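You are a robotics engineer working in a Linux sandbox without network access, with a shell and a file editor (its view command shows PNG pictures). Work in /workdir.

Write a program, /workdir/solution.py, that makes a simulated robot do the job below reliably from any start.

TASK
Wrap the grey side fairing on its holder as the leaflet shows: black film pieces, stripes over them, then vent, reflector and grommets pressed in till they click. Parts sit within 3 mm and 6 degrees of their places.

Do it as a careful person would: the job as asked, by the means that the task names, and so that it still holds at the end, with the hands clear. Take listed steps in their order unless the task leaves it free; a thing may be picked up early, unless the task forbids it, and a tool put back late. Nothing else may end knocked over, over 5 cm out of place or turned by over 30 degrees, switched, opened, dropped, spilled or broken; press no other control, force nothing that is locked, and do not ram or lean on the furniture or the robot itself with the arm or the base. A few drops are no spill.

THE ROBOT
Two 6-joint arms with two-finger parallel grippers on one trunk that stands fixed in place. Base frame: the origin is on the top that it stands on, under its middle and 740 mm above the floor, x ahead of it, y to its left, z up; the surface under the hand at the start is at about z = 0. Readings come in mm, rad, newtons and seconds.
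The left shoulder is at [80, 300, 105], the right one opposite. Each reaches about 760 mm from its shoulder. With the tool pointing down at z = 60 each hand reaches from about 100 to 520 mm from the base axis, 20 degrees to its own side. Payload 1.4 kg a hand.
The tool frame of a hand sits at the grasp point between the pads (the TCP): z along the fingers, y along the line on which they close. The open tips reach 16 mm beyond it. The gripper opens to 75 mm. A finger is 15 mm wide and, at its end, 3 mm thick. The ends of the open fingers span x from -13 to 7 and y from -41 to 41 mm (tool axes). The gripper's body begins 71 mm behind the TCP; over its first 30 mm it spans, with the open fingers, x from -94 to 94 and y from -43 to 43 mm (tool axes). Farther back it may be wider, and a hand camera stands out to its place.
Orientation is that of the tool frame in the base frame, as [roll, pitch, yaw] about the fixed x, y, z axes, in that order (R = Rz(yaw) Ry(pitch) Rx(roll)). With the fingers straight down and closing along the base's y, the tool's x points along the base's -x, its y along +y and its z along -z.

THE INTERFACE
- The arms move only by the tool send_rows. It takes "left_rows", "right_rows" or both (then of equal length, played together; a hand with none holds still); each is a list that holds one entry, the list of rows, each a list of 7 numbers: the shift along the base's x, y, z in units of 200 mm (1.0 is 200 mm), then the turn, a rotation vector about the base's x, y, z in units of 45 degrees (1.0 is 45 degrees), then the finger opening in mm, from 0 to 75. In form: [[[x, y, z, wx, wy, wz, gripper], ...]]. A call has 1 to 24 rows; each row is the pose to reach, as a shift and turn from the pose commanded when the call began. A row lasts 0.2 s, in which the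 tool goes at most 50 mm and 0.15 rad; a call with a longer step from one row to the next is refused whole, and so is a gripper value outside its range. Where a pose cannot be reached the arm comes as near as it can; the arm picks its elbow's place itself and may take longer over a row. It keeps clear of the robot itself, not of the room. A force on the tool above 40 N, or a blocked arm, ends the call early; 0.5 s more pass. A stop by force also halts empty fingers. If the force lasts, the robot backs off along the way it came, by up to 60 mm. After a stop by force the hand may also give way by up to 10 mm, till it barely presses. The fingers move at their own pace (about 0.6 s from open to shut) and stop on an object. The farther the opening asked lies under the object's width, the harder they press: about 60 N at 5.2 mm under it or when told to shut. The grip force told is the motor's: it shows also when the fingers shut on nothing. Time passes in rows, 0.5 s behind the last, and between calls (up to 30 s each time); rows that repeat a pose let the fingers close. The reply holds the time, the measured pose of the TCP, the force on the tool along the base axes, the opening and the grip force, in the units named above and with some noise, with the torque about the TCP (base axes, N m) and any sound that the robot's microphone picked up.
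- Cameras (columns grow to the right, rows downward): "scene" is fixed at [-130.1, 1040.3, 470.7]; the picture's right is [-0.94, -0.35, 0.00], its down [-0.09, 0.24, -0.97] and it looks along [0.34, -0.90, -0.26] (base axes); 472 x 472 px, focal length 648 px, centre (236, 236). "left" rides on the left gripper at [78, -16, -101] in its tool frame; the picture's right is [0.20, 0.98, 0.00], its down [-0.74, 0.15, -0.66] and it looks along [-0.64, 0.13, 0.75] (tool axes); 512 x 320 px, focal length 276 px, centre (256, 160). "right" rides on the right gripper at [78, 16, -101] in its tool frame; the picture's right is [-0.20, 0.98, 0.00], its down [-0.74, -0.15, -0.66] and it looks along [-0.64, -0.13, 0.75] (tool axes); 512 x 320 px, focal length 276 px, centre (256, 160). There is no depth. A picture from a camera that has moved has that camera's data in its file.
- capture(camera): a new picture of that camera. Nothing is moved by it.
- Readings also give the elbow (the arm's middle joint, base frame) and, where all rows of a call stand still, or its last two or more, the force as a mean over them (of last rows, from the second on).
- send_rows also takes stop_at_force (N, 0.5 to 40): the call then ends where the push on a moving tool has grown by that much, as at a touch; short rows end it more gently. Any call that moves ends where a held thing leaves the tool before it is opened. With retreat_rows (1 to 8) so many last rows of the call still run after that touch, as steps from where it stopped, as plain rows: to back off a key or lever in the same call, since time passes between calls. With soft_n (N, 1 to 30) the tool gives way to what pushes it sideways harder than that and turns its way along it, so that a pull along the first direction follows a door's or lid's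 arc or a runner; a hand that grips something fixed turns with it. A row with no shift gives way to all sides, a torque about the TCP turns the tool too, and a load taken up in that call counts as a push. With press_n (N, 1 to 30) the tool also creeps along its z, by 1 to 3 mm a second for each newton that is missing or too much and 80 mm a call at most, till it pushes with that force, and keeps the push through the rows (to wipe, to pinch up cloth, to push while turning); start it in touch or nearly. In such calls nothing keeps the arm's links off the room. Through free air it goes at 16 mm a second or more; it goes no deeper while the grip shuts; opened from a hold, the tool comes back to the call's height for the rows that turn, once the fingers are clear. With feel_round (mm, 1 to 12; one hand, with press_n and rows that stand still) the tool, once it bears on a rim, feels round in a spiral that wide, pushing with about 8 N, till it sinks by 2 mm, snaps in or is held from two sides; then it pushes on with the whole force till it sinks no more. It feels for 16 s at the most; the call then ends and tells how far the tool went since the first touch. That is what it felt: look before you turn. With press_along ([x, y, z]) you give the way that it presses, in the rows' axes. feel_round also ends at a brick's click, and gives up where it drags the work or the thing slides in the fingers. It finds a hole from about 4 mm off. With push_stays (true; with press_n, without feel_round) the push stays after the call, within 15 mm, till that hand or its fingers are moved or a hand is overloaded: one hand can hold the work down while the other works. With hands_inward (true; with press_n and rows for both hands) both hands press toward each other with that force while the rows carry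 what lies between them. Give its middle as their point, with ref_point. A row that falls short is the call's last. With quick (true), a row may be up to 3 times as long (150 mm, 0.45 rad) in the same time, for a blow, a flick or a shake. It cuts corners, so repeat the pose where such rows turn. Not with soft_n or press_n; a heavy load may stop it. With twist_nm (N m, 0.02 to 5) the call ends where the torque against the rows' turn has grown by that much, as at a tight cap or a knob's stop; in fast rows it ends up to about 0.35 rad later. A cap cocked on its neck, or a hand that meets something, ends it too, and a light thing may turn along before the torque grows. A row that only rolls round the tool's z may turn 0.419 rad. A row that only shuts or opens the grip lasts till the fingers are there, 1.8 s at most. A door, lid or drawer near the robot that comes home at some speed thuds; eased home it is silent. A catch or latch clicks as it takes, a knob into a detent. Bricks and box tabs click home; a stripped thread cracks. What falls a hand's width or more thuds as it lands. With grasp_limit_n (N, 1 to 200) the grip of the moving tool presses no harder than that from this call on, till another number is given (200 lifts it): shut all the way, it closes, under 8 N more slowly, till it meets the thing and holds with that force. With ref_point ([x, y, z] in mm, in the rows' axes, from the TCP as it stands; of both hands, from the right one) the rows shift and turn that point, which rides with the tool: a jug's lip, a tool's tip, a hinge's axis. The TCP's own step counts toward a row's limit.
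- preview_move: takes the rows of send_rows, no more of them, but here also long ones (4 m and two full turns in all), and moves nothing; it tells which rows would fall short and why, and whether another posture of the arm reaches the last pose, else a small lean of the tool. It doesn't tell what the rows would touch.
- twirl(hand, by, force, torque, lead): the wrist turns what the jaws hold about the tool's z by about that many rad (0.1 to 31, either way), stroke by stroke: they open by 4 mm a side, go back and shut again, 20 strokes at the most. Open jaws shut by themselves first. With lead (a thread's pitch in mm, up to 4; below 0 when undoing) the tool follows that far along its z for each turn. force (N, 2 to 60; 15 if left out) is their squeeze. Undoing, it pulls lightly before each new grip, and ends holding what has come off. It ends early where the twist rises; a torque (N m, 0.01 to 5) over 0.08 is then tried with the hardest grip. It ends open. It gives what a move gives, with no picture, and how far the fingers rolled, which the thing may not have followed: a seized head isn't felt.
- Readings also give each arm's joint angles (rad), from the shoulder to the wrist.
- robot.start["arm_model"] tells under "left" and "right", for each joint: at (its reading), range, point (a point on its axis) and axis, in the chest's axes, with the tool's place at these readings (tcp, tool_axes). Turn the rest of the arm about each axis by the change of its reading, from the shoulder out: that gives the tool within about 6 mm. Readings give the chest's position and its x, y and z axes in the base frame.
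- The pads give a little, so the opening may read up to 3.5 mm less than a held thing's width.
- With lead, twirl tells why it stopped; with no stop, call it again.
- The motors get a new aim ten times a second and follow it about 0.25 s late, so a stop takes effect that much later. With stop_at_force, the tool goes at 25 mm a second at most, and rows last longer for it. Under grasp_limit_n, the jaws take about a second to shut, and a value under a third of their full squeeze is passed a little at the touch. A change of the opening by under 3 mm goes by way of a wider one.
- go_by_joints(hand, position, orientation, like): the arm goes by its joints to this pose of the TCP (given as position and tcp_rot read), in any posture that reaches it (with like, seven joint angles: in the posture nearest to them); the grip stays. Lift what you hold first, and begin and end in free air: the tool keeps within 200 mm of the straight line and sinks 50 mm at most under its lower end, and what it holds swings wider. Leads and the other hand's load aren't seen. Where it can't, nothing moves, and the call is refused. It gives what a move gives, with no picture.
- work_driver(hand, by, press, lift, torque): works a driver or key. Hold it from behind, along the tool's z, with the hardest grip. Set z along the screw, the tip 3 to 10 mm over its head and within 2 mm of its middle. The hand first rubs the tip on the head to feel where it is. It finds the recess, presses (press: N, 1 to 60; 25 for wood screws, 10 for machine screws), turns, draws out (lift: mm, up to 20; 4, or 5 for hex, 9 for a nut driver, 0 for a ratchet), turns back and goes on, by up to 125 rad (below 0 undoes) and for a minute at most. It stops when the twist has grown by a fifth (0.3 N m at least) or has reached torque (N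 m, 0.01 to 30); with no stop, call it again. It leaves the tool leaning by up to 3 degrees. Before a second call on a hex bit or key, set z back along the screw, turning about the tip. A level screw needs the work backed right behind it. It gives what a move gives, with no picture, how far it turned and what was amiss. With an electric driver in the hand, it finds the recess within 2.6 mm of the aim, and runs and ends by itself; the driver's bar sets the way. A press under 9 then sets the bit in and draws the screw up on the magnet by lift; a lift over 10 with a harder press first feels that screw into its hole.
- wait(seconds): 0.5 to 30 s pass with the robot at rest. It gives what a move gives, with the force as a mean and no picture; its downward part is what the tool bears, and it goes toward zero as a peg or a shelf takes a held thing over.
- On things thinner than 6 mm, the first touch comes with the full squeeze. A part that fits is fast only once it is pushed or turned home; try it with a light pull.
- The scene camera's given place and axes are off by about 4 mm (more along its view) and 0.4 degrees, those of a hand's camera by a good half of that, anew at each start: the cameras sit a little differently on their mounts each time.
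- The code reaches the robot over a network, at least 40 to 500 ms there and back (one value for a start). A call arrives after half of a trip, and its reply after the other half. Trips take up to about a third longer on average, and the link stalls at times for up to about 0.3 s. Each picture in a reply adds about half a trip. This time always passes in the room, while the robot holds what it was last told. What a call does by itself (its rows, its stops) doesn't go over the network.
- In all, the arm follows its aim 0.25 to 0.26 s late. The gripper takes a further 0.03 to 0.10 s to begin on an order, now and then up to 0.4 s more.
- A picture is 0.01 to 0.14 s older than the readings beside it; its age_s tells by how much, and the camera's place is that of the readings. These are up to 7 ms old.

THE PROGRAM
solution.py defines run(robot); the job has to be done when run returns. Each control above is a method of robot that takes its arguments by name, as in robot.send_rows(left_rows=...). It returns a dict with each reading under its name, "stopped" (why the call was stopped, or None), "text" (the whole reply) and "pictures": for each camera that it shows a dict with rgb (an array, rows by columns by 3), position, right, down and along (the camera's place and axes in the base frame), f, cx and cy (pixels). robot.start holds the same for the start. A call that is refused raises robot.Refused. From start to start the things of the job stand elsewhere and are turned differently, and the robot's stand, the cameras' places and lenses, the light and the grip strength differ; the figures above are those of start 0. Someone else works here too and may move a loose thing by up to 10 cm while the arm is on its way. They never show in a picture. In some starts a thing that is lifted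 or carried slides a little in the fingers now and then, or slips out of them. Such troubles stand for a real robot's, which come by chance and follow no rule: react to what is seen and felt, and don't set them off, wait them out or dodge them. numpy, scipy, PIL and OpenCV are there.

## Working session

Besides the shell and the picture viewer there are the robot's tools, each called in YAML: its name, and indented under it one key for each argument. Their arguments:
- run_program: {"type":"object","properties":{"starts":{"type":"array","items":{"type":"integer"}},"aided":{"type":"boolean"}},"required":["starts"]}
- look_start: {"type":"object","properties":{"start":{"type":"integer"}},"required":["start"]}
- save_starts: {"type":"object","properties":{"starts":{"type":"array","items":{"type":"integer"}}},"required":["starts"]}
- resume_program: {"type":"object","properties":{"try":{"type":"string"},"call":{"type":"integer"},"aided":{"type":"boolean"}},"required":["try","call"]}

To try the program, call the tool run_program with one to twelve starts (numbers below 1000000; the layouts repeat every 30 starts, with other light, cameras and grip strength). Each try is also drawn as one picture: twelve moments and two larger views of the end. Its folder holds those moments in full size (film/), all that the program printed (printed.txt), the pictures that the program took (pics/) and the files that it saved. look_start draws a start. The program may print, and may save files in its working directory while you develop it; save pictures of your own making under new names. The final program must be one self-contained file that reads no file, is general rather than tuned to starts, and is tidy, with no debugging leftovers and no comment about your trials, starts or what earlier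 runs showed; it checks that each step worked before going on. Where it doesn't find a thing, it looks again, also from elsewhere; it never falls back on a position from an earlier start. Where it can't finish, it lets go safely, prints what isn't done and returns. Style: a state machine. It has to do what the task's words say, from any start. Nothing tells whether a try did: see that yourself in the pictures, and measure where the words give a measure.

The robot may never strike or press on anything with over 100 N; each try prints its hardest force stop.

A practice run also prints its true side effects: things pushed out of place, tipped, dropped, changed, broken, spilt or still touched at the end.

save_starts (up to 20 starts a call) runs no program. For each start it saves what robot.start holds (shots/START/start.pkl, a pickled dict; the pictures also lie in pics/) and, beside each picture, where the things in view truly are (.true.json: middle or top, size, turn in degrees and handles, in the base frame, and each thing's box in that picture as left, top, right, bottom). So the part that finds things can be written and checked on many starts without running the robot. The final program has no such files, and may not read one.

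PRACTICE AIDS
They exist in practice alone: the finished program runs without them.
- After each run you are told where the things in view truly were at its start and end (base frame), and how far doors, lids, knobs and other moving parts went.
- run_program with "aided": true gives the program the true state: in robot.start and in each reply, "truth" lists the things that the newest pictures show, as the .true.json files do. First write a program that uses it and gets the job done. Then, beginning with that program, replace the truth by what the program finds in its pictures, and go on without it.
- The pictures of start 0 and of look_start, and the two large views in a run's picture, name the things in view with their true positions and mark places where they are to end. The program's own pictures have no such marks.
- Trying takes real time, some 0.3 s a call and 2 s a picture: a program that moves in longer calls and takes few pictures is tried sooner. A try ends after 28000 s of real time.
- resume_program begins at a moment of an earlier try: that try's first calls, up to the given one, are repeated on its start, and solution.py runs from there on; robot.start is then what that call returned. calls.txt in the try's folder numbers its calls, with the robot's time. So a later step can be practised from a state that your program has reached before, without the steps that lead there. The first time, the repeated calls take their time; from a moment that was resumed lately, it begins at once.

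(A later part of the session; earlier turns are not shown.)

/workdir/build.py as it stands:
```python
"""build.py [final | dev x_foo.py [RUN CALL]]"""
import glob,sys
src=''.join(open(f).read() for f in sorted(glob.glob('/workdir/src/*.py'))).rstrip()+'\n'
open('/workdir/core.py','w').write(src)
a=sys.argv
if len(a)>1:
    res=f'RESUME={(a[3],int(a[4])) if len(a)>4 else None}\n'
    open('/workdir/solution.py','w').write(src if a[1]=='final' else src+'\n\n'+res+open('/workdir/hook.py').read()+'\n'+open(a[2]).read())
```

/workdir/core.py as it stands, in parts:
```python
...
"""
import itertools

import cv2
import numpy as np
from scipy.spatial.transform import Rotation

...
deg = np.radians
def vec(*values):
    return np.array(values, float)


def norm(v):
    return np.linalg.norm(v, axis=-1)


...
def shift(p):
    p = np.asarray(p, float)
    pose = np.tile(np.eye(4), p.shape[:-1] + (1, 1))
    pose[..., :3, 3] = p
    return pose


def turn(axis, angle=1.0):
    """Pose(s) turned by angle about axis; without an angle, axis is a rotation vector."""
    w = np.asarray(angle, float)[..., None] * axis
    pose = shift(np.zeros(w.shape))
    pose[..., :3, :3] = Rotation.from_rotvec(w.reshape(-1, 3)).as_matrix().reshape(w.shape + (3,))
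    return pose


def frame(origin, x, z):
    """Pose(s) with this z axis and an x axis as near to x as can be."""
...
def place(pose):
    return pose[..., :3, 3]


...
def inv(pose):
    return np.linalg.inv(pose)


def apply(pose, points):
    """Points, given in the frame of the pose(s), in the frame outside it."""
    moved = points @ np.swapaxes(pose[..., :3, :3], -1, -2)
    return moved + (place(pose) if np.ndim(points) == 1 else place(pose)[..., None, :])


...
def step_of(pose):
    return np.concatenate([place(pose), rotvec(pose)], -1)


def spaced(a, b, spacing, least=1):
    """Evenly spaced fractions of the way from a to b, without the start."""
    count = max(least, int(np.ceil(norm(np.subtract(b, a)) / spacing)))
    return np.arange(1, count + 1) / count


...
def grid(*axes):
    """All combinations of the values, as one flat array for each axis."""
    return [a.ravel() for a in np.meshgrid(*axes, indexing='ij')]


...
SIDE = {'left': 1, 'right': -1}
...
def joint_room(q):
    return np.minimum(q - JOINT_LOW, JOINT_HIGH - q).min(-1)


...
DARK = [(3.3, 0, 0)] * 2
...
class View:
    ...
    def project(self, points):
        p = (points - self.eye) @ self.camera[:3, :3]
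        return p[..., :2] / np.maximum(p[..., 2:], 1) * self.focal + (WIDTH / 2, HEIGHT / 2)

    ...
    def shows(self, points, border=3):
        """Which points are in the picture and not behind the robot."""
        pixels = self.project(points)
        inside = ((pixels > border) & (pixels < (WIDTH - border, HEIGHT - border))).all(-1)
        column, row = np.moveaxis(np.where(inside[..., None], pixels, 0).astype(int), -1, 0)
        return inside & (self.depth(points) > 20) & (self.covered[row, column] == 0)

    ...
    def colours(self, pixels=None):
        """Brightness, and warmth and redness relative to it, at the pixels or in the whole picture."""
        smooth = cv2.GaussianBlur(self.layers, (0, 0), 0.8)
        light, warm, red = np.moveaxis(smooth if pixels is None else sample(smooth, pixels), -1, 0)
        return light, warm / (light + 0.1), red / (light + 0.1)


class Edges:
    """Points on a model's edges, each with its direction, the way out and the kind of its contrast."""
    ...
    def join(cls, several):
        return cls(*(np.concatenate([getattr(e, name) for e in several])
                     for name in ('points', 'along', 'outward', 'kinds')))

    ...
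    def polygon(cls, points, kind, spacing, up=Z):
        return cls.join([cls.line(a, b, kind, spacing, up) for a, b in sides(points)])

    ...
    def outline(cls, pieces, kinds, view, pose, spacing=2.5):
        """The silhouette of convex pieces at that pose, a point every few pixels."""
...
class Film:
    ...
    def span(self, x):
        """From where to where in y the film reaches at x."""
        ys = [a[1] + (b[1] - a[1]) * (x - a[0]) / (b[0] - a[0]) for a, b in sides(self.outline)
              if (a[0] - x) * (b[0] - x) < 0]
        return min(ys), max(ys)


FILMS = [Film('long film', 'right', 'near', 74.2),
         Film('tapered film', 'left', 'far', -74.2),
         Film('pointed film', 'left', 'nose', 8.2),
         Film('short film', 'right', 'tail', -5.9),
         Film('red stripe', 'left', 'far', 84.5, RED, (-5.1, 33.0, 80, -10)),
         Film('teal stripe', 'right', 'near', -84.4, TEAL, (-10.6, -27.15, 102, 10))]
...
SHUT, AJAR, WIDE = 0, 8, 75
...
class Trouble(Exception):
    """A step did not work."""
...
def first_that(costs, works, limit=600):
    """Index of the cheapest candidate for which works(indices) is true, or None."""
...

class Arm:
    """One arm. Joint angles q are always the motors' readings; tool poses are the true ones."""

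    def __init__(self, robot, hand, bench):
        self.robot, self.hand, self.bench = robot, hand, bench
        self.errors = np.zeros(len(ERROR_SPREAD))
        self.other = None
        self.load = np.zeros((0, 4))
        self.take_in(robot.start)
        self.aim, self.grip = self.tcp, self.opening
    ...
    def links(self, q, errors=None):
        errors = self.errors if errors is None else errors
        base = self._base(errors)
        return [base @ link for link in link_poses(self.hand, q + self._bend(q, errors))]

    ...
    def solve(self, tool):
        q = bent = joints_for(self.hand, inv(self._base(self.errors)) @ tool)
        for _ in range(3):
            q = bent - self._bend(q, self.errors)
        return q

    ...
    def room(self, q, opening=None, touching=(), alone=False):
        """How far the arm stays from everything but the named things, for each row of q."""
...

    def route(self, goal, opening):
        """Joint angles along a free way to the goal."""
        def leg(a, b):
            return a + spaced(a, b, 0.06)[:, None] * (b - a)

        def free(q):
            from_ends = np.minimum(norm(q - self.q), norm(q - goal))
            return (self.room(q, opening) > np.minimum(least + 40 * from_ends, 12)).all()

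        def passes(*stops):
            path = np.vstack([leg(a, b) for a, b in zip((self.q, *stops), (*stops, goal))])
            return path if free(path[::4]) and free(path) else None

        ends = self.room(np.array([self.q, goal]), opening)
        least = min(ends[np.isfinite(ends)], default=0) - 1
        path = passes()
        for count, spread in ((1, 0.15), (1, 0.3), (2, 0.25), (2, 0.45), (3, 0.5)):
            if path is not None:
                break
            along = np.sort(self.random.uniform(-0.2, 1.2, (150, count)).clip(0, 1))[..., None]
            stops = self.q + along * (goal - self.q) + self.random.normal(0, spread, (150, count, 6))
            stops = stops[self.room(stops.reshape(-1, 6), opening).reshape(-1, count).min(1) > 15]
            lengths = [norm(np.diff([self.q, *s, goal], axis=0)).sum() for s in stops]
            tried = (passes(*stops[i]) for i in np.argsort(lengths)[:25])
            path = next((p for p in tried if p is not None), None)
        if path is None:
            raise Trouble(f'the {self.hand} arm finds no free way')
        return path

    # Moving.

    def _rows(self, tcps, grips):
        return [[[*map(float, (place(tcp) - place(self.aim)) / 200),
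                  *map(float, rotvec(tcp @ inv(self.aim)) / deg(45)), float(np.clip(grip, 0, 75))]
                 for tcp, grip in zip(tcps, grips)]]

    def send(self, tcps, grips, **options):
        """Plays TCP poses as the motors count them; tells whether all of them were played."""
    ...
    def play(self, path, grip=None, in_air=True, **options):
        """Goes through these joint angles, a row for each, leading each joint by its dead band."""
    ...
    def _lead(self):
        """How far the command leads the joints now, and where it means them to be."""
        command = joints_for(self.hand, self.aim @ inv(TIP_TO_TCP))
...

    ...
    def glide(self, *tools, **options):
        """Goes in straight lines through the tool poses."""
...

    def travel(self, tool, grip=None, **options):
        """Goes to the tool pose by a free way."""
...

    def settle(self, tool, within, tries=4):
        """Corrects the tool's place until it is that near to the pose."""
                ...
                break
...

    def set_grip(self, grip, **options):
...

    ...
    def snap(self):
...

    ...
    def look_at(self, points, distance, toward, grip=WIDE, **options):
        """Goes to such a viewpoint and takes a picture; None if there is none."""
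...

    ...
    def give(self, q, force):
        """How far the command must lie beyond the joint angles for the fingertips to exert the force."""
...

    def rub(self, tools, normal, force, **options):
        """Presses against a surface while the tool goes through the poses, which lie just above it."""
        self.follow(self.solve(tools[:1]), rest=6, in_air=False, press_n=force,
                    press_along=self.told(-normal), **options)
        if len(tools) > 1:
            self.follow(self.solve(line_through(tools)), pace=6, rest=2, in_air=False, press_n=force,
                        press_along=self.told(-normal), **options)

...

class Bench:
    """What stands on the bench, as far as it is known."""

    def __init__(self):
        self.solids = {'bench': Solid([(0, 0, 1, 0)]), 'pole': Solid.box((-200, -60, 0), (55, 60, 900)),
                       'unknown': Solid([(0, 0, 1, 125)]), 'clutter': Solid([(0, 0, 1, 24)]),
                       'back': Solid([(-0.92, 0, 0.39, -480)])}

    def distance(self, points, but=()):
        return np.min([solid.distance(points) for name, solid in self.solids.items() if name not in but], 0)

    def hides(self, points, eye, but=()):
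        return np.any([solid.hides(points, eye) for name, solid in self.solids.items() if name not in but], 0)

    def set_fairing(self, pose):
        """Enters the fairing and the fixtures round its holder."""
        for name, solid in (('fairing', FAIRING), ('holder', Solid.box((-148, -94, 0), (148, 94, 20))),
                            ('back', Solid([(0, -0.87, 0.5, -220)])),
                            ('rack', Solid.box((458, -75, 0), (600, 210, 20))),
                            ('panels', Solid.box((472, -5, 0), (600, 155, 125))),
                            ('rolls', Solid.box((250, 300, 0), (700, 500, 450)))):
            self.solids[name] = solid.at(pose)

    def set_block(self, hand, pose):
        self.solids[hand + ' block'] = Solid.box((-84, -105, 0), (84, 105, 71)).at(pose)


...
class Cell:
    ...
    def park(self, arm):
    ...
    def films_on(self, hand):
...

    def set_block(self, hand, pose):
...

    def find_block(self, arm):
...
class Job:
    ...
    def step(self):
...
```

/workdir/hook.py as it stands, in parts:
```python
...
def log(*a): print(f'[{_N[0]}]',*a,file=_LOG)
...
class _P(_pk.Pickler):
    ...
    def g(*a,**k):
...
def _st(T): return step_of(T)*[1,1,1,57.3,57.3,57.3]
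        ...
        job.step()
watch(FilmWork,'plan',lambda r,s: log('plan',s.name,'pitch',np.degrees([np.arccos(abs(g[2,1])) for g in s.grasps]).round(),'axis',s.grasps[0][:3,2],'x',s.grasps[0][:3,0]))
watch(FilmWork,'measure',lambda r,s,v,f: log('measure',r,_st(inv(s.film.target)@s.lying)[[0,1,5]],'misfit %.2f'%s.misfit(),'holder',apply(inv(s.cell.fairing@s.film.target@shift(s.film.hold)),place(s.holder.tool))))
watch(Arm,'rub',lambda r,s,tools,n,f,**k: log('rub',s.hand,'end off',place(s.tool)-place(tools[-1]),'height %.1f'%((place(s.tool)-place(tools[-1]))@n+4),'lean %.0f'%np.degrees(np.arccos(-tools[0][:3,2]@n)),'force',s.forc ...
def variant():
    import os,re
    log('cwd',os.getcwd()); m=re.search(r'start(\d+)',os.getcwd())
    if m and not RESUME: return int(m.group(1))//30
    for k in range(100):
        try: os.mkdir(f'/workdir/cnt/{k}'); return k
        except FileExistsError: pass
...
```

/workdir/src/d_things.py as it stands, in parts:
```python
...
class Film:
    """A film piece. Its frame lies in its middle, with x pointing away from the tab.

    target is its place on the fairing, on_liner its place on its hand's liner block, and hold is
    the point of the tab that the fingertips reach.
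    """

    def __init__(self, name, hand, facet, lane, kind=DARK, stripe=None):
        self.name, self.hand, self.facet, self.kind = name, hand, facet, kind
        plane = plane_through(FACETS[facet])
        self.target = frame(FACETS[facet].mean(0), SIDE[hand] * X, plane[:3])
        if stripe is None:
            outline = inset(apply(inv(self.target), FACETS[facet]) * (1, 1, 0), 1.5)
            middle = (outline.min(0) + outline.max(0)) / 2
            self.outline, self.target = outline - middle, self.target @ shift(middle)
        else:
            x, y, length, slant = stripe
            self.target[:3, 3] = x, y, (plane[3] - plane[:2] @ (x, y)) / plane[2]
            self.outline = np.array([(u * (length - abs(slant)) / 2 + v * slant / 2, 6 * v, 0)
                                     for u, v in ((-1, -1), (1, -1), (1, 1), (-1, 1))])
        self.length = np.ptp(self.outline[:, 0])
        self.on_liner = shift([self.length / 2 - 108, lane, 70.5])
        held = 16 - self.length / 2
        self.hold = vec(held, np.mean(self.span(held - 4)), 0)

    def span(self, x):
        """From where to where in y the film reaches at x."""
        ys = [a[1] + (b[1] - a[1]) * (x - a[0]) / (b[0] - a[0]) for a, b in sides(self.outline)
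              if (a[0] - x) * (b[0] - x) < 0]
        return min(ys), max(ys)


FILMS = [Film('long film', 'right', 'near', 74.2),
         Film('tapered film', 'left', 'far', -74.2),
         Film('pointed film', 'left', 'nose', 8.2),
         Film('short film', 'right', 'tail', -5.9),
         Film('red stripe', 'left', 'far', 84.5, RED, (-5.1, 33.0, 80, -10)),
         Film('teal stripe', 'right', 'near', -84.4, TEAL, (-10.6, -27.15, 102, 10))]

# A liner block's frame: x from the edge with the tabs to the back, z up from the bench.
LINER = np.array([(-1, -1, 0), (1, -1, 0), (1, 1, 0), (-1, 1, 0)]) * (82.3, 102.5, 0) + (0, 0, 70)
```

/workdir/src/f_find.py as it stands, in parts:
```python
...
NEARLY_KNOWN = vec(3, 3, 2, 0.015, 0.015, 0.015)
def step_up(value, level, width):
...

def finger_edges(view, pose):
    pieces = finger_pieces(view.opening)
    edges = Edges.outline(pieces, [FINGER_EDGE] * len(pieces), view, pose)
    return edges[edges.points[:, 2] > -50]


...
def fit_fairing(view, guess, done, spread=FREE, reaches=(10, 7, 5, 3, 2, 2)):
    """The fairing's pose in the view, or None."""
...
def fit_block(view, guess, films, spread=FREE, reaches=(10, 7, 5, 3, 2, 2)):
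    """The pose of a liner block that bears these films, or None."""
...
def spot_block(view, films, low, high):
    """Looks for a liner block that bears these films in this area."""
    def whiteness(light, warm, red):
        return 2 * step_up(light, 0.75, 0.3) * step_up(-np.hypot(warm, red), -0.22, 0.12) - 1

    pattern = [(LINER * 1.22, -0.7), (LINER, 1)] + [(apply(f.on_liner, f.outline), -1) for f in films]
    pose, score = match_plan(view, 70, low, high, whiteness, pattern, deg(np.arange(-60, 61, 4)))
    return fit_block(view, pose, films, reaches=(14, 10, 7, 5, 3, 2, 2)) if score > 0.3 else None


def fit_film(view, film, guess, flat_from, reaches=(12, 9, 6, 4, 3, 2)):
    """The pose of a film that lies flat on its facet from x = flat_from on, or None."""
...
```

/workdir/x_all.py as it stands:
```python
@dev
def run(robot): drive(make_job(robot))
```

View /workdir/v/m.png

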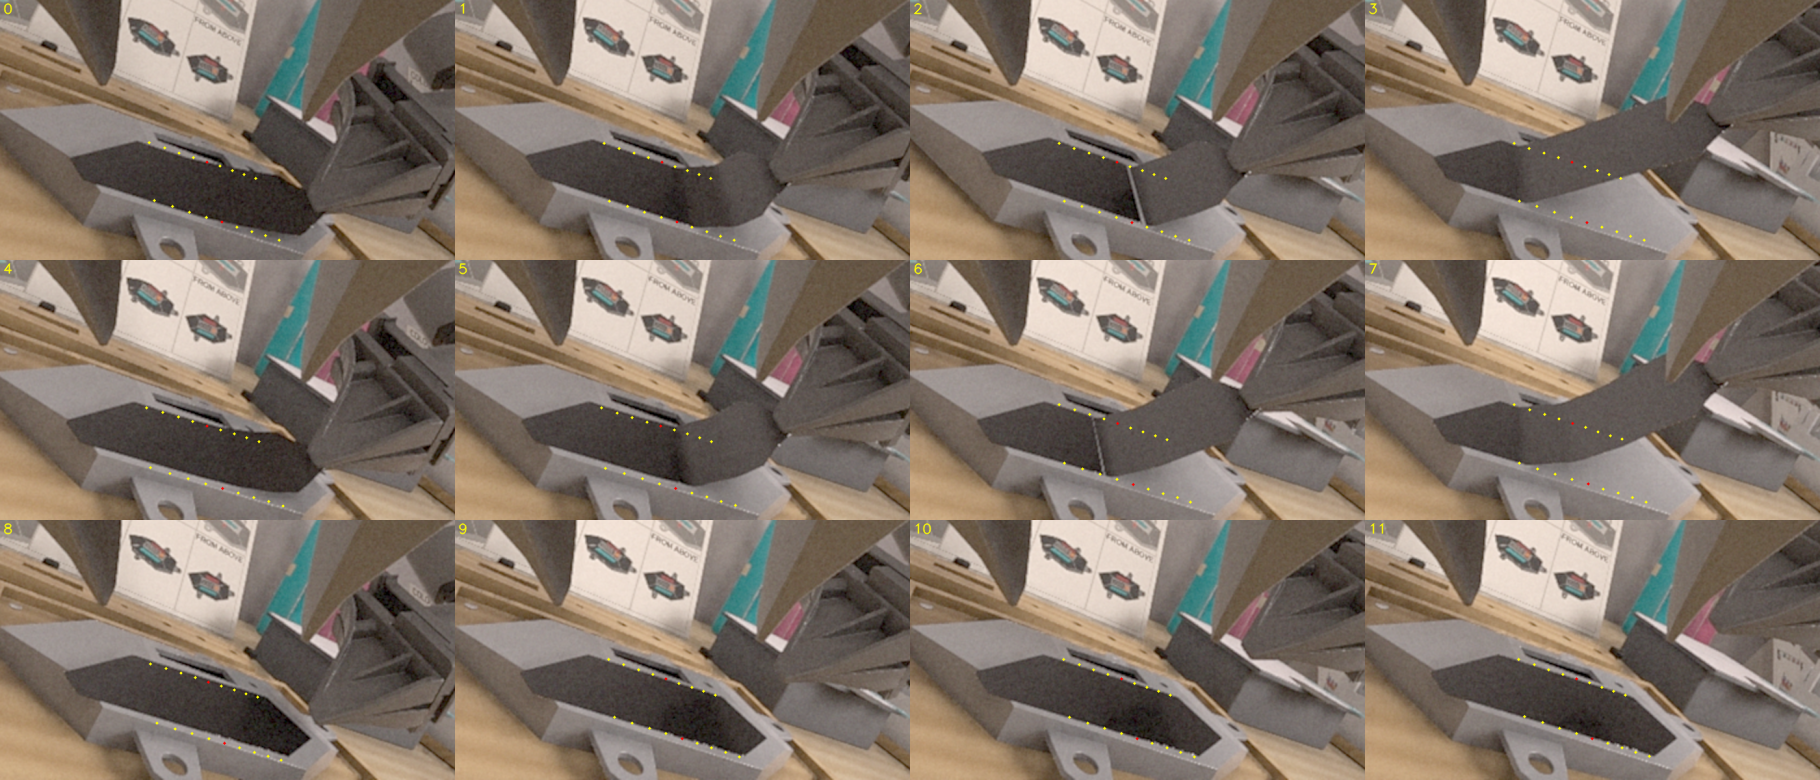

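```bash
cd /workdir
grep -h "peel\|variant" runs/021_start{3,213,273,33}/log.txt | cut -c1-70 | awk '/variant/{printf "\n%s | ", $0; next} {printf "%s:%s %s %s %s  ", $3,$5,$6,$7,$8}' | sed 's/\[[0-9]*\] //' | cut -c1-260
python3 - <<'E'
s=open('src/e_robot.py').read()
old=s[s.index("    def route(self"):s.index("    # Moving.")]
new='''    def route(self, goal, opening):
        """Joint angles along a free way to the goal."""
        def leg(a, b):
            return a + spaced(a, b, 0.06)[:, None] * (b - a)

        def free(a, b):
            q = leg(a, b)
            from_ends = np.minimum(norm(q - self.q), norm(q - goal))
            return (self.room(q, opening) > np.minimum(least + 40 * from_ends, 12)).all()

        ends = self.room(np.array([self.q, goal]), opening)
        least = min(ends[np.isfinite(ends)], default=0) - 1
        if free(self.q, goal):
            return leg(self.q, goal)
        stops = self.q + self.random.uniform(-0.3, 1.3, (900, 1)).clip(0, 1) * (goal - self.q)
        stops += self.random.normal(0, 1, stops.shape) * self.random.uniform(0.04, 0.55, (len(stops), 1))
        way = shortest_way(np.vstack([self.q, goal, stops[self.room(stops, opening) > 14]]), free)
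        if way is None:
            raise Trouble(f'the {self.hand} arm finds no free way')
        return np.vstack([leg(a, b) for a, b in zip(way, way[1:])])

'''
s=s.replace(old,new)
s=s.replace('''class Arm:
''','''def shortest_way(stops, free):
    """Some of the stops, from the first to the second, such that free(a, b) holds for each leg; or None."""
    costs = norm(stops[:, None] - stops) ** 2
    checked = functools.lru_cache(None)(lambda a, b: free(stops[a], stops[b]))
    for _ in range(150):
        following = dijkstra(costs, indices=1, return_predecessors=True)[1]
        if following[0] < 0:
            break
        chain = [0]
        while chain[-1] != 1:
            chain.append(following[chain[-1]])
        blocked = [(a, b) for a, b in zip(chain, chain[1:]) if not checked(a, b)]
        for a, b in blocked:
            costs[a, b] = costs[b, a] = np.inf
        if not blocked:
            way = [0]
            while way[-1] != 1:
                way.append(next(b for b in chain[::-1] if checked(way[-1], b)))
            return stops[way]
    return None


class Arm:
''')
old=s[s.index("    def rub(self"):s.index("class Bench:")]
new='''    def pecks(self, tools, normal, force):
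        """For each tool pose on a surface, the joint angles above it, in touch, and pressing."""
        above, touching = (self.solve(shift(height * normal) @ tools) for height in (8, 2))
        return above, touching, touching + self.give(touching, -force * normal)

    def lag(self):
        """How far the fingertips are held back from where the command would bring them."""
        return place(self.links(self._lead()[1])[-1]) - place(self.tool)


'''
s=s.replace(old,new)
open('src/e_robot.py','w').write(s)
s=open('src/a_head.py').read()
s=s.replace("import itertools\n","import functools\nimport itertools\n").replace("from scipy.spatial","from scipy.sparse.csgraph import dijkstra\nfrom scipy.spatial")
open('src/a_head.py','w').write(s)
E
python3 - <<'E'
import sys; sys.path.insert(0,'/workdir')
from core import *
np.set_printoptions(precision=1,suppress=True,linewidth=200)
for f in FILMS: print(f.name,f.outline[:,:2].tolist().__repr__()[:0],f.outline[:,:2].round(1).tolist(),f.hold,f.span(f.hold[0]-4))
E
```

```text
variant 0 (-14.7, 18, 35, 0, 70, 40, 0) | 8:[ 4. -1. 6.]  16:[ 9. -1. 13.]  24:[14. -1. 20.] [-7.  32:[19. -2. 27.] [-7.  42:[26. -2. 36.] [-3.8  55:[32. -3. 45.] [-4.9  70:[31. -3. 44.] [-3.9  
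variant 7 (-14.7, 18, 35, -20, 70, 40, 25) | 8:[ 2. -3. 2.]  16:[1. 1. 1.] [  24:[-1. 0. 1.] [-1.4  32:[0. 0. 1.] [  42:[-1. 0. 1.] [-0.3  55:[-1. 0. 1.] [-1.4  70:[ 0. -1. 0.]  
variant 9 (-14.7, -28, 35, 25, 70, 40, 0) | 8:[4. 2. 4.] [-2.6  16:[4. 0. 7.] [-0.3  24:[-0. -0. -0.] [-0.4  32:[-0. -1. 1.] [-0.9  42:[-1. -0. 0.] [-1.5  55:[-1. 0. -0.] [-0.1  70:[-0. 0. 0.] [-0.9  
variant 1 (-14.7, 18, 35, -35, 80, 40, 0) | 8:[ 4. -4. 3.]  16:[10. -7. 11.] [-1.7  24:[15. -9. 18.] [-2.3  32:[ 20. -13. 25.]  42:[ 27. -15. 35.]  55:[ 33. -18. 42.]  70:[ 29. -18. 39.]  
long film  [[47.4, -21.3], [82.9, 3.0], [74.9, 13.1], [-50.1, 21.3], [-82.9, 3.4], [-53.4, -21.3]] [-66.9   1.7   0. ] (np.float64(-6.632896838790413), np.float64(9.952859587028597))
tapered film  [[47.5, -20.4], [78.2, 4.1], [-35.4, 20.4], [-78.2, -4.2], [-53.4, -20.4]] [-62.2  -4.7   0. ] (np.float64(-12.039437025973218), np.float64(2.6663336243269384))
pointed film  [[37.8, 19.6], [11.3, 35.4], [-37.8, 9.6], [1.4, -35.4], [37.8, -12.4]] [-21.8   5.9   0. ] (np.float64(-4.202048497310239), np.float64(15.902845594445598))
short film  [[30.7, 16.4], [-0.7, 40.4], [-30.7, 25.5], [-20.4, -38.3], [-3.3, -40.4], [30.7, -15.8]] [-14.7  -3.5   0. ] (np.float64(-38.47097541587468), np.float64(31.509169526144653))
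red stripe  [[-30.0, -6.0], [40.0, -6.0], [30.0, 6.0], [-40.0, 6.0]] [-24.   0.   0.] (np.float64(-6.0), np.float64(6.0))
teal stripe  [[-51.0, -6.0], [41.0, -6.0], [51.0, 6.0], [-41.0, 6.0]] [-35.   0.   0.] (np.float64(-6.0), np.float64(6.0))
```

```bash
cd /workdir; python3 - <<'E'
s=open('src/d_things.py').read()
s=s.replace('''    target is its place on the fairing, on_liner its place on its hand's liner block, and hold is
    the point of the tab that the fingertips reach.
''','''    target is its place on the fairing, on_liner its place on its hand's liner block, and held is
    the x to which the fingertips reach on its tab.
''')
s=s.replace('''        held = 16 - self.length / 2
        self.hold = vec(held, np.mean(self.span(held - 4)), 0)
''','''        self.held = 16 - self.length / 2
        self.wide = stripe is None
''')
s=s.replace('''        return min(ys), max(ys)
''','''        return min(ys), max(ys)

    def hold(self, edge):
        """Where the tab is pinched: in its middle, or near its edge (+1 or -1 in y) if it is wide."""
        low, high = self.span(self.held - 4)
        return vec(self.held, (low + high) / 2 + edge * max((high - low) / 2 - 13.5, 0), 0)

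    def spots(self, spacing, margin):
        """Points all over the film, row after row from the tab on."""
        ends = vec(margin - self.length / 2), vec(self.length / 2 - margin)
        points = []
        for k, x in enumerate(ends[0] + np.r_[0, spaced(*ends, spacing)] * (ends[1] - ends[0])):
            low, high = self.span(x)
            half = max((high - low) / 2 - margin, 0)
            ys = (low + high) / 2 + (np.linspace(-half, half, 1 + int(np.ceil(2 * half / spacing))) if half > 3 else 0)
            points += [(x, y, 0) for y in np.atleast_1d(ys)[::(-1) ** k]]
        return np.array(points)
''')
open('src/d_things.py','w').write(s)
s=open('src/f_find.py').read()
old=s[s.index("    def whiteness("):s.index("    pattern = [(LINER")]
s=s.replace(old,'')
s=s.replace('''def finger_edges(''','''def whiteness(light, warm, red):
    return 2 * step_up(light, 0.75, 0.3) * step_up(-np.hypot(warm, red), -0.22, 0.12) - 1


def finger_edges(''')
open('src/f_find.py','w').write(s)
E
cat > src/h_film.py <<'E'
# ------------------------------------------------------------------------------ sticking films

PITCHES = deg(np.arange(15, 71, 5))
PINCH_OPENING = 44
# A film is peeled and laid along this slope (ahead and up, for each mm of its length).
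PEEL = vec(0.66, 0, 0.94)
# It is laid this far beyond its place, and then drawn back.
BEYOND = 13
PRESS = 6


def pinch_pose(side, skew, pitch):
    """The tool on a tab, in the film's axes: its pads slope down by pitch toward the film."""
    return turn(Y, pitch) @ turn(Z, skew) @ frame(np.zeros(3), side * Y, X)


def hover_height(pitch):
    """How high over the facet the fingertips hold a laid film."""
    return 4 + 10 * np.sin(pitch)


def cheapest_chain(costs, change):
    """Picks a column in each row of costs; change[i, j] is the price of going from column i to j."""
    total, choices = costs[0], []
    for row in costs[1:]:
        options = total[:, None] + change
        choices.append(options.argmin(0))
        total = options.min(0) + row
    chain = [total.argmin()]
    for choice in reversed(choices):
        chain.append(choice[chain[-1]])
    return total.min(), chain[::-1]


class FilmWork:
    """The states that take one film from its liner to the fairing. Each returns the next state."""

    def __init__(self, cell, film):
        self.cell, self.film, self.name = cell, film, film.name
        self.holder = cell.arms[film.hand]
        self.helper = self.holder.other
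        self.free = film.length / 2 - film.held
        self.edge = self.grasps = self.pitch = self.lying = None
        self.failed_edge = None

    def begin(self):
        return self.approach

    # Planning.

    def stations(self, edge, pitches):
        """The hold on the film: at the pinch, through the peel, and down onto the fairing.

        A wide film is peeled aslant, beginning at one edge, or it would lift its block.
        """
        hold = shift(self.film.hold(edge))
        tab = self.cell.blocks[self.film.hand] @ self.film.on_liner @ hold
        slant = edge * self.film.wide * deg(20 if self.failed_edge is None else 28)
        slope = apply(turn(Z, -slant), PEEL)
        peel = [tab @ shift(way * slope) @ turn(X, 1.25 * slant * (way > 0)) for way in (0, 26, self.free + 12)]
        peel.append(tab @ shift((self.free + 12) * slope + 16 * Z))
        on_fairing = self.cell.fairing @ self.film.target @ hold
        lay = [on_fairing @ shift(part * self.free * PEEL + (BEYOND + 5, 0, up)) for part, up in ((1, 22), (0.5, 10))]
        low = on_fairing @ shift(BEYOND * X + hover_height(pitches)[..., None] * Z)
        return np.array([np.broadcast_to(pose, low.shape) for pose in peel + lay + [low]])

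    def plan(self):
        """Chooses how the tab is pinched, and the pitch of the fingers at each station."""
        arm = self.holder

        def strain(tools, opening):
            q = arm.solve(tools)
            slack, room = joint_room(q), np.full(len(q), -np.inf)
            fine = slack > 0.03
            if fine.any():
                room[fine] = arm.room(q[fine], opening, alone=True)
            return np.where(room > 1, 12 * np.maximum(0.15 - slack, 0) + np.maximum(4 - room, 0) / 3, np.inf)

        liking = np.tile(abs(PITCHES - deg(40)) / deg(100), (7, 1))
        liking[0] = np.where((PITCHES > deg(24)) & (PITCHES < deg(66)), abs(PITCHES - deg(37)) / deg(10), np.inf)
        liking[-1] = abs(PITCHES - deg(35)) / deg(15)
        best = (np.inf, None)
        for edge, side, skew in itertools.product((1, -1)[:1 + self.film.wide], (1, -1), deg(np.arange(-60, 61, 10))):
            grasps = pinch_pose(side, skew, PITCHES)
            tools = self.stations(edge, PITCHES) @ grasps
            costs = liking + strain(tools.reshape(-1, 4, 4), SHUT).reshape(liking.shape)
            costs[0] += strain(tools[0], PINCH_OPENING) + strain(tools[0] @ shift(-30 * Z), PINCH_OPENING)
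            cost, chain = cheapest_chain(costs, (PITCHES[:, None] - PITCHES) ** 2 * 2)
            cost += (skew / deg(25)) ** 2 + 0.5 * (edge < 0) + 3 * (edge == self.failed_edge)
            if cost < best[0]:
                best = cost, (edge, grasps[chain], PITCHES[chain[-1]])
        if best[1] is None:
            raise Trouble(f'the {arm.hand} arm cannot bring the {self.name} to its place')
        self.edge, self.grasps, self.pitch = best[1]

    def tools(self):
        return self.stations(self.edge, self.pitch) @ self.grasps

    # Taking the film.

    def approach(self):
        """Brings the open fingers before the tab, and makes sure where it is."""
        arm, cell = self.holder, self.cell
        cell.park(self.helper)
        for _ in range(3):
            self.plan()
            arm.travel(self.tools()[0] @ shift(-30 * Z), PINCH_OPENING, rest=2)
            fit = fit_block(arm.snap(), cell.blocks[arm.hand], cell.films_on(arm.hand), NEARLY_KNOWN * 2)
            if fit is not None:
                cell.set_block(arm.hand, fit.pose)
                return self.peel
            cell.find_block(arm)
        raise Trouble(f'the {self.name} is not to be seen on its liner')

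    def peel(self):
        arm, tools = self.holder, self.tools()
        arm.glide(tools[0] @ shift(-22 * Z), tools[0], pace=8, rest=2)
        arm.settle(tools[0], 1.5)
        arm.set_grip(SHUT)
        arm.glide(tools[1], pace=4, rest=1, in_air=False)
        if norm(arm.lag()) > 15:
            self.failed_edge = self.edge
            arm.glide(tools[0], pace=4, in_air=False)
            arm.set_grip(PINCH_OPENING)
            arm.glide(tools[0] @ shift(-30 * Z), pace=8)
            raise Trouble(f'the {self.name} does not come off its liner')
        arm.glide(*tools[2:4], pace=6, rest=2)
        view = arm.snap()
        points = apply(self.cell.blocks[arm.hand] @ self.film.on_liner, self.film.spots(5, 4))
        points = points[view.shows(points)]
        if len(points) > 5 and (whiteness(*view.colours(view.project(points))) > 0).mean() < 0.15:
            raise Trouble(f'the {self.name} is still on its liner')
        return self.lay

    def lay(self):
        arm, tools = self.holder, self.tools()
        hanging = np.linspace(0.2, 1, 5)[:, None] * self.free * vec(0.42, 0, -0.9)
        arm.load = np.c_[apply(inv(self.grasps[3]), hanging), np.full(5, 8)]
        try:
            arm.travel(tools[4], pace=25, rest=3)
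        finally:
            arm.load = np.zeros((0, 4))
        if not arm.glide(*tools[5:], pace=8, rest=2, in_air=False):
            raise Trouble(f'the {self.name} was not laid down')
        self.lying = self.film.target @ shift(BEYOND * X)
        return self.align

    # Putting it in its place.

    def measure(self, view, flat_from):
        """Sees where the film lies in the fairing's frame; tells whether it was found."""
        fairing = fit_fairing(view, self.cell.fairing, self.cell.done, reaches=(7, 5, 3, 2, 2))
        fit = fairing and fit_film(view, self.film, fairing.pose @ self.lying, flat_from)
        if fit:
            self.lying = inv(fairing.pose) @ fit.pose
        return bool(fit)

    def watch(self, arm, flat_from):
        """Brings an arm's camera to where it can measure the film."""
        film = self.film
        target = self.cell.fairing @ film.target
        outline = Edges.polygon(film.outline, DARK, 12).points
        points = apply(target, outline[outline[:, 0] > flat_from] + 2 * Z)
        inward = vec(0, -SIDE[arm.hand], 0)
        for aside in (0.3 * X, 0.7 * X, -0.2 * X, 0.3 * X + 0.5 * inward):
            view = arm.look_at(points, 195, 0.35 * inward + aside - target[:3, 2])
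            if view is not None and self.measure(view, flat_from):
                return
        raise Trouble(f'the {self.name} is not to be seen on the fairing')

    def misfit(self):
        """How far the film's worst corner lies from its place."""
        return norm(apply(self.lying, self.film.outline) - apply(self.film.target, self.film.outline)).max()

    def align(self):
        """The holder draws the film to its place while the helper watches."""
        arm, film, fairing = self.holder, self.film, self.cell.fairing
        facet = fairing @ film.target
        flat_from = film.held + 1.8 * hover_height(self.pitch)
        self.watch(self.helper, flat_from)
        for attempt in range(10):
            if self.misfit() < 1 + 0.12 * attempt:
                return self.tack
            beyond = place(inv(film.target) @ self.lying)[0]
            goal = film.target @ shift(5 * X * (beyond > 8))
            tool = fairing @ goal @ inv(fairing @ self.lying) @ arm.tool
            tool = shift((hover_height(self.pitch) - apply(inv(facet), place(tool))[2]) * facet[:3, 2]) @ tool
            # The glue clings to where the film rests; a shake frees it for a small step.
            shakes = (5, -5, 3, -2) if beyond < 4 else ()
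            arm.glide(*(shift(y * facet[:3, 1]) @ tool for y in shakes), tool, pace=4, rest=3, in_air=False)
            self.lying = goal
            if not self.measure(self.helper.snap(), flat_from):
                self.watch(self.helper, flat_from)
        raise Trouble(f'the {self.name} does not come to its place')

    # Sticking it down.

    def fingertips_on(self, arm, spots):
        """Free tool poses that set the shut fingertips on these spots of the film, or None."""
        lying = self.cell.fairing @ self.lying
        points, normal = apply(lying, spots), lying[:3, 2]
        lean, around, roll = grid(deg([0, 15, 30, 45]), deg(np.arange(0, 360, 30)), deg(np.arange(0, 360, 20)))
        attitude = frame(np.zeros(3), X, -normal) @ turn(Z, around) @ turn(Y, -lean) @ turn(Z, roll)
        outer = points[np.unique(np.r_[spots[:, :2].argmin(0), spots[:, :2].argmax(0)])]
        q = arm.solve(shift(np.vstack([outer + 3 * normal, outer + 22 * normal]))[:, None] @ attitude)
        slack = joint_room(q).min(0)
        costs = lean / deg(15) + 5 * np.maximum(0.3 - slack, 0) + 0.15 * norm(q[0] - arm.q)

        def works(chosen):
            room = arm.room(q[:, chosen].reshape(-1, 6), SHUT, ('fairing', 'clutter'))
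            return room.reshape(len(q), -1).min(0) > 5

        best = first_that(np.where(slack > 0.11, costs, np.inf), works)
        return None if best is None else shift(points) @ attitude[best]

    def dab(self, arm, tools):
        """Presses the film down at each of the tool poses, and stays pressing at the last."""
        normal = (self.cell.fairing @ self.lying)[:3, 2]
        arm.travel(shift(20 * normal) @ tools[0], SHUT)
        arm.glide(shift(10 * normal) @ tools[0], pace=8, rest=1)
        above, touching, pressing = arm.pecks(tools, normal, PRESS)
        rows = np.stack([above, touching, pressing, pressing, touching, above], 1).reshape(-1, 6)
        if not arm.play(rows[:-2], in_air=False) or -arm.lag() @ normal < 3:
            raise Trouble(f'the {self.name} was not pressed down')

    def lift_off(self, arm, tool):
        normal = (self.cell.fairing @ self.lying)[:3, 2]
        arm.glide(tool, shift(22 * normal) @ tool, pace=10, rest=1)

    def tack(self):
        """The helper pins the film down while the holder lets go of it."""
        film, holder = self.film, self.holder
        normal = (self.cell.fairing @ film.target)[:3, 2]
        spots = film.spots(14, 7)
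        spots = spots[spots[:, 0] > film.held + 0.55 * self.free]
        spots = spots[np.linspace(len(spots) - 1, 0, 4).astype(int)]
        tools = next((t for n in (4, 3, 2, 1) if (t := self.fingertips_on(self.helper, spots[:n])) is not None), None)
        if tools is None:
            raise Trouble(f'the {self.helper.hand} arm cannot reach the {self.name}')
        self.dab(self.helper, tools)
        raised = shift(2 * normal) @ holder.tool
        holder.glide(raised, grip=AJAR, pace=2, rest=2)
        holder.glide(shift(5 * normal) @ raised @ shift(-30 * Z), pace=8)
        self.lift_off(self.helper, tools[-1])
        return self.smooth

    def smooth(self):
        """Presses all of the film down, from its far end to its tab."""
        waiting, arm = [self.film.spots(11, 4.5)[::-1]], self.helper
        while waiting:
            spots = waiting.pop(0)
            for arm in (arm, arm.other):
                self.cell.park(arm.other)
                tools = self.fingertips_on(arm, spots)
                if tools is not None:
                    self.dab(arm, tools)
                    self.lift_off(arm, tools[-1])
                    break
            else:
                if len(spots) < 2:
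                    raise Trouble(f'neither arm can press the {self.name} down')
                waiting[:0] = np.array_split(spots, 2)
        self.watch(arm, -np.inf)
        self.cell.done[self.name] = self.lying
        return None


E
python3 - <<'E'
s=open('/workdir/hook.py').read()
a=s.index("watch(FilmWork,'plan'"); b=s.index("def variant")
s=s[:a]+'''watch(FilmWork,'plan',lambda r,s: log('plan',s.name,'edge',s.edge,'pitch',np.degrees([np.arccos(abs(g[2,1])) for g in s.grasps]).round(),'axis',s.grasps[0][:3,2],'x',s.grasps[0][:3,0]))
watch(FilmWork,'measure',lambda r,s,v,f: log('measure',r,_st(inv(s.film.target)@s.lying)[[0,1,5]],'misfit %.2f'%s.misfit(),'holder',apply(inv(s.cell.fairing@s.film.target@shift(s.film.hold(s.edge))),place(s.holder.tool)),'lag',s.holder.lag()@(s.cell.fairing@s.film.target)[:3,:3]))
watch(FilmWork,'dab',lambda r,s,a,tools: log('dab',a.hand,len(tools),'off',(place(a.tool)-place(tools[-1]))@(s.cell.fairing@s.lying)[:3,:3],'lean %.0f'%np.degrees(np.arccos(-tools[0][:3,2]@(s.cell.fairing@s.lying)[:3,2])),'force',a.force))
watch(Arm,'lag',lambda r,s: log('lag',s.hand,r) if _sys._getframe(2).f_code.co_name=='peel' else None)
'''+s[b:]
open('/workdir/hook.py','w').write(s)
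E
python3 build.py; cat > t_plan.py <<'E'
from scene import *
import sys,time
for i in map(int,sys.argv[1:] or range(30)):
    c=cell(i); out=[]
    for f in FILMS:
        if f.hand not in c.blocks: out.append('?'); continue
        w=FilmWork(c,f)
        try: w.plan(); g=w.grasps; out.append('%+d %s p%d/%d s%d'%(w.edge,'+' if g[0][1,0]>0 else '-',round(np.degrees(np.arccos(abs(g[0][2,1])))),round(np.degrees(w.pitch)),round(np.degrees(np.arcsin(g[0][1,2])))))
        except Trouble: out.append('FAIL')
    print(i,' | '.join(out),flush=True)
E
time python3 t_plan.py
```

```text
0 +1 + p35/35 s10 | +1 + p65/35 s-10 | +1 - p45/45 s-10 | +1 + p35/50 s-10 | +1 + p45/35 s0 | +1 + p35/65 s-20
1 +1 + p35/35 s0 | +1 - p35/35 s10 | +1 - p35/50 s0 | +1 + p35/50 s0 | +1 - p35/35 s10 | +1 + p35/35 s-10
2 +1 + p35/35 s0 | +1 - p35/40 s0 | +1 - p35/60 s10 | +1 + p35/45 s0 | +1 - p35/35 s10 | +1 + p35/45 s-30
3 +1 + p35/35 s0 | +1 - p35/40 s0 | +1 - p35/60 s10 | +1 + p35/40 s-20 | +1 - p35/35 s10 | +1 + p35/35 s-10
4 +1 + p35/35 s0 | +1 - p35/50 s-10 | +1 - p35/60 s10 | +1 + p35/60 s10 | +1 - p35/35 s10 | +1 + p35/35 s-10
5 +1 + p35/35 s0 | +1 + p35/30 s10 | +1 - p40/45 s-10 | +1 + p35/50 s0 | +1 + p35/35 s10 | +1 + p35/35 s0
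6 +1 + p35/35 s0 | +1 - p35/40 s0 | +1 - p35/40 s10 | +1 + p35/60 s-10 | +1 - p35/35 s10 | +1 + p35/35 s0
7 +1 + p35/35 s0 | +1 + p35/35 s10 | +1 + p35/45 s10 | +1 + p35/40 s-30 | +1 + p35/35 s0 | +1 + p35/35 s-10
8 ? | +1 + p35/30 s10 | +1 - p35/45 s10 | ? | +1 - p35/35 s10 | ?
9 -1 + p35/35 s20 | FAIL | +1 - p40/70 s-10 | +1 - p35/50 s-20 | +1 - p40/35 s10 | +1 + p35/35 s0
10 +1 + p35/35 s0 | +1 + p35/30 s10 | +1 - p35/50 s0 | +1 + p35/40 s-30 | +1 - p35/35 s10 | +1 + p35/35 s0
11 +1 + p35/35 s0 | +1 + p35/30 s20 | +1 - p35/40 s0 | +1 + p35/40 s-30 | +1 - p35/35 s10 | +1 + p35/35 s0
12 +1 + p35/35 s0 | +1 - p35/35 s10 | +1 - p35/45 s-10 | +1 + p35/50 s0 | +1 - p35/35 s10 | +1 + p35/35 s-10
13 +1 + p35/35 s0 | +1 - p35/40 s0 | +1 - p35/60 s10 | +1 + p35/55 s10 | +1 - p35/35 s10 | +1 + p35/35 s0
14 +1 + p40/35 s0 | +1 - p40/35 s10 | +1 - p35/50 s0 | +1 + p40/60 s-10 | +1 - p35/35 s10 | +1 + p35/35 s0
15 +1 + p35/35 s0 | +1 + p35/35 s10 | +1 + p35/45 s20 | +1 + p35/45 s-10 | +1 + p35/35 s0 | +1 + p35/35 s0
16 +1 + p35/35 s0 | +1 + p35/35 s20 | +1 - p35/65 s0 | +1 + p35/40 s-20 | +1 - p35/35 s10 | +1 + p35/35 s0
17 +1 + p35/35 s0 | +1 - p35/35 s10 | +1 - p35/60 s10 | +1 + p35/40 s-20 | +1 - p35/35 s10 | +1 + p35/35 s-10
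18 +1 + p35/35 s0 | +1 + p35/35 s20 | +1 - p35/65 s0 | +1 + p35/50 s0 | +1 - p35/35 s10 | +1 + p35/35 s0
19 +1 + p35/35 s0 | +1 - p35/40 s0 | +1 - p35/50 s0 | +1 + p35/50 s0 | +1 - p35/35 s10 | +1 + p35/35 s-10
20 +1 + p35/35 s10 | +1 + p35/35 s0 | +1 - p40/45 s-10 | +1 + p35/50 s0 | +1 + p35/35 s0 | +1 + p30/35 s-10
21 ? | -1 + p35/30 s10 | -1 + p35/45 s20 | ? | +1 + p50/35 s10 | ?
22 +1 + p35/35 s0 | +1 - p40/40 s0 | +1 - p35/40 s0 | +1 + p35/40 s-20 | +1 - p35/35 s10 | +1 + p35/35 s-10
23 ? | +1 + p45/35 s10 | +1 - p40/55 s0 | ? | +1 - p35/35 s10 | ?
24 +1 + p35/35 s0 | +1 + p35/35 s10 | +1 - p35/50 s0 | +1 + p35/50 s0 | +1 + p35/35 s0 | +1 + p35/35 s-10
25 +1 + p35/35 s0 | -1 + p35/30 s20 | +1 - p45/45 s-20 | +1 + p35/40 s-20 | +1 - p45/40 s0 | +1 + p35/35 s-10
26 +1 + p35/35 s0 | +1 - p40/50 s-10 | +1 - p45/40 s0 | +1 + p35/50 s0 | +1 - p40/40 s0 | +1 + p35/35 s0
27 +1 + p35/35 s0 | +1 - p40/40 s0 | +1 - p35/40 s0 | +1 + p35/45 s0 | +1 - p35/35 s10 | +1 + p35/35 s-10
28 +1 + p35/35 s0 | +1 - p40/35 s10 | +1 - p35/60 s-10 | +1 + p35/50 s0 | +1 - p35/35 s10 | +1 + p35/35 s-20
29 +1 + p35/35 s0 | +1 + p35/35 s10 | +1 + p35/45 s20 | +1 + p35/60 s-10 | +1 + p35/35 s0 | +1 + p35/35 s-20
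real	2m25.433s
user	2m23.086s
sys	0m2.364s
```

```bash
cd /workdir; cat > t1.py <<'E'
from scene import *
for i in (9,0):
    c=cell(i); f=FILMS[1]; w=FilmWork(c,f); a=w.holder
    print(i,place(c.fairing),step_of(c.blocks['left'])*[1,1,1,1,1,57.3],'tab',place(w.stations(1,PITCHES)[0,0]))
    for side in (1,-1):
      for skew in (-40,-20,0,20,40):
        g=pinch_pose(side,deg(skew),PITCHES); T=w.stations(1,PITCHES)@g
        rows=[]
        for t,o in [(T[0]@shift(-30*Z),44),(T[0],44)]+[(t,0) for t in T[1:]]:
            q=a.solve(t); j=joint_room(q)>0.03; r=a.room(q,o,alone=True)>1
            rows.append(''.join('#' if jj and rr else 'c' if jj else '.' for jj,rr in zip(j,r)))
        print(side,skew,' '.join(rows))
E
python3 t1.py
```

```text
9 [318.  59.   0.] [392. 385.   0.   0.   0.  32.] tab [355.78 269.35  70.5 ]
1 -40 ....######## ....######## ############ ############ ############ ............ ............ ............
1 -20 .########### .########### ############ ###########. ############ ............ ............ ............
1 0 ############ c########### c########### ########.... ###########. #........... ............ ............
1 20 c########### cc########## .ccc####.... ####........ #######..... ####........ ###......... c...........
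1 40 ............ .....c###... ............ ............ ............ ########.... #######..... ccc##.......
-1 -40 ....######## .....c##cccc ############ ############ ############ ............ ............ ............
-1 -20 ...######### ....######## ##########.. ############ ############ ............ ............ ............
-1 0 ............ ............ ##.......... ######...... ###......... ######...... #########... ccccc#######
-1 20 ............ ............ ............ #........... ............ ##########.. ############ cccc########
-1 40 ............ ............ ............ ............ ............ ############ ############ ccccc#######
0 [ 268. -191.    0.] [305. 174.   0.   0.   0. -12.] tab [198.61 115.97  70.5 ]
1 -40 .....####### ....######## ############ ############ ############ ............ ............ ............
1 -20 cccc######## .########### ccccccccc### ###########. ############ ####........ ####........ cccc........
1 0 ccccccccccc# cccccccccc## cccccccccc## ccc#####.... ccc########. ######...... ##########.. cc#######...
1 20 .cccccccccc# cccccccccc## ....ccc..... ............ ######...... #######..... ############ ############
1 40 ............ .....ccccccc ............ ............ ............ ########.... ############ ############
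-1 -40 ....c####### ......##cccc ############ ############ ############ ............ ............ ............
-1 -20 .......##### ....######## cc####...... ############ ############ ##.......... #####....... cccccccc....
-1 0 ............ ............ ............ ###......... #........... ####........ ########.... ccccc######.
-1 20 ............ ............ ............ ............ ............ ######...... ##########.. cc##########
-1 40 ............ ............ ............ ............ ............ #######..... ############ c###########
```

```bash
cd /workdir; python3 - <<'E'
s=open('src/h_film.py').read()
s=s.replace("PITCHES = deg(np.arange(15, 71, 5))\n","PITCHES, ROLLS = grid(deg(np.arange(15, 71, 5)), deg([0, -14, 14]))\n")
s=s.replace('''def pinch_pose(side, skew, pitch):
    """The tool on a tab, in the film's axes: its pads slope down by pitch toward the film."""
    return turn(Y, pitch) @''','''def pinch_poses(side, skew):
    """The tool on a tab, in the film's axes: its pads slope down toward the film by each of the pitches."""
    return turn(X, ROLLS) @ turn(Y, PITCHES) @''')
old=s[s.index("        liking = np.tile("):s.index("        if best[1] is None:")]
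new='''        liking = np.tile(abs(PITCHES - deg(40)) / deg(100), (7, 1))
        liking[0] = np.where((PITCHES > deg(24)) & (PITCHES < deg(66)), abs(PITCHES - deg(37)) / deg(10), np.inf)
        liking[-1] = abs(PITCHES - deg(35)) / deg(15)
        liking += vec(2.5, 2, 0.7, 0.2, 0.2, 0.5, 2.5)[:, None] * (ROLLS != 0)
        change = 2 * (PITCHES[:, None] - PITCHES) ** 2 + 2 * (ROLLS[:, None] - ROLLS) ** 2
        best = (np.inf, None)
        for skew, edge, side in itertools.product(deg(sorted(range(-50, 51, 10), key=abs)),
                                                  (1, -1)[:1 + self.film.wide], (1, -1)):
            price = (skew / deg(25)) ** 2 + 0.5 * (edge < 0) + 3 * (edge == self.failed_edge)
            if price > best[0]:
                continue
            grasps = pinch_poses(side, skew)
            tools = self.stations(edge, PITCHES) @ grasps
            costs = liking + strain(tools.reshape(-1, 4, 4), SHUT).reshape(liking.shape)
            costs[0] += strain(tools[0], PINCH_OPENING) + strain(tools[0] @ shift(-30 * Z), PINCH_OPENING)
            cost, chain = cheapest_chain(costs, change)
            if cost + price < best[0]:
                best = cost + price, (edge, grasps[chain], PITCHES[chain[-1]])
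'''
s=s.replace(old,new)
open('src/h_film.py','w').write(s)
s=open('t_plan.py').read()
s=s.replace("out.append('%+d %s p%d/%d s%d'%(","out.append('%+d %s p%d/%d s%d'%(").replace("round(np.degrees(np.arcsin(g[0][1,2])))))","round(np.degrees(np.arcsin(g[0][1,2]))))+' r'+''.join(str(int(abs(x[1,1])>0.01)) for x in g))")
open('t_plan.py','w').write(s)
E
python3 build.py; time python3 t_plan.py 0 9 3 20 21 25; python3 build.py dev x_all.py
```

```text
0 +1 + p35/35 s10 r0000000 | +1 + p65/35 s-10 r0000000 | +1 - p45/45 s-10 r0000000 | +1 + p35/50 s-10 r0000000 | +1 + p45/35 s0 r0000000 | +1 + p35/65 s-20 r0000000
9 -1 + p35/35 s20 r0000000 | -1 + p42/30 s30 r1001000 | +1 - p40/70 s-10 r0000000 | +1 - p35/50 s-20 r0000000 | +1 - p40/35 s10 r0000000 | +1 + p35/35 s0 r0000000
3 +1 + p35/35 s0 r0000000 | +1 - p35/40 s0 r0000000 | +1 - p35/60 s10 r0000000 | +1 + p35/40 s-20 r0000000 | +1 - p35/35 s10 r0000000 | +1 + p35/35 s-10 r0000000
20 +1 + p35/35 s10 r0000000 | +1 + p35/35 s0 r0000000 | +1 - p40/45 s-10 r0000000 | +1 + p35/50 s0 r0000000 | +1 + p35/35 s0 r0000000 | +1 + p30/35 s-10 r0000000
21 ? | -1 + p35/30 s10 r0000000 | -1 + p35/45 s20 r0000000 | ? | +1 + p50/35 s10 r0000000 | ?
25 +1 + p35/35 s0 r0000000 | -1 + p35/30 s20 r0000000 | +1 - p45/45 s-20 r0000000 | +1 + p35/40 s-20 r0000000 | +1 - p45/40 s0 r0000000 | +1 + p35/35 s-10 r0000000
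real	0m25.362s
user	0m24.655s
sys	0m0.896s
```

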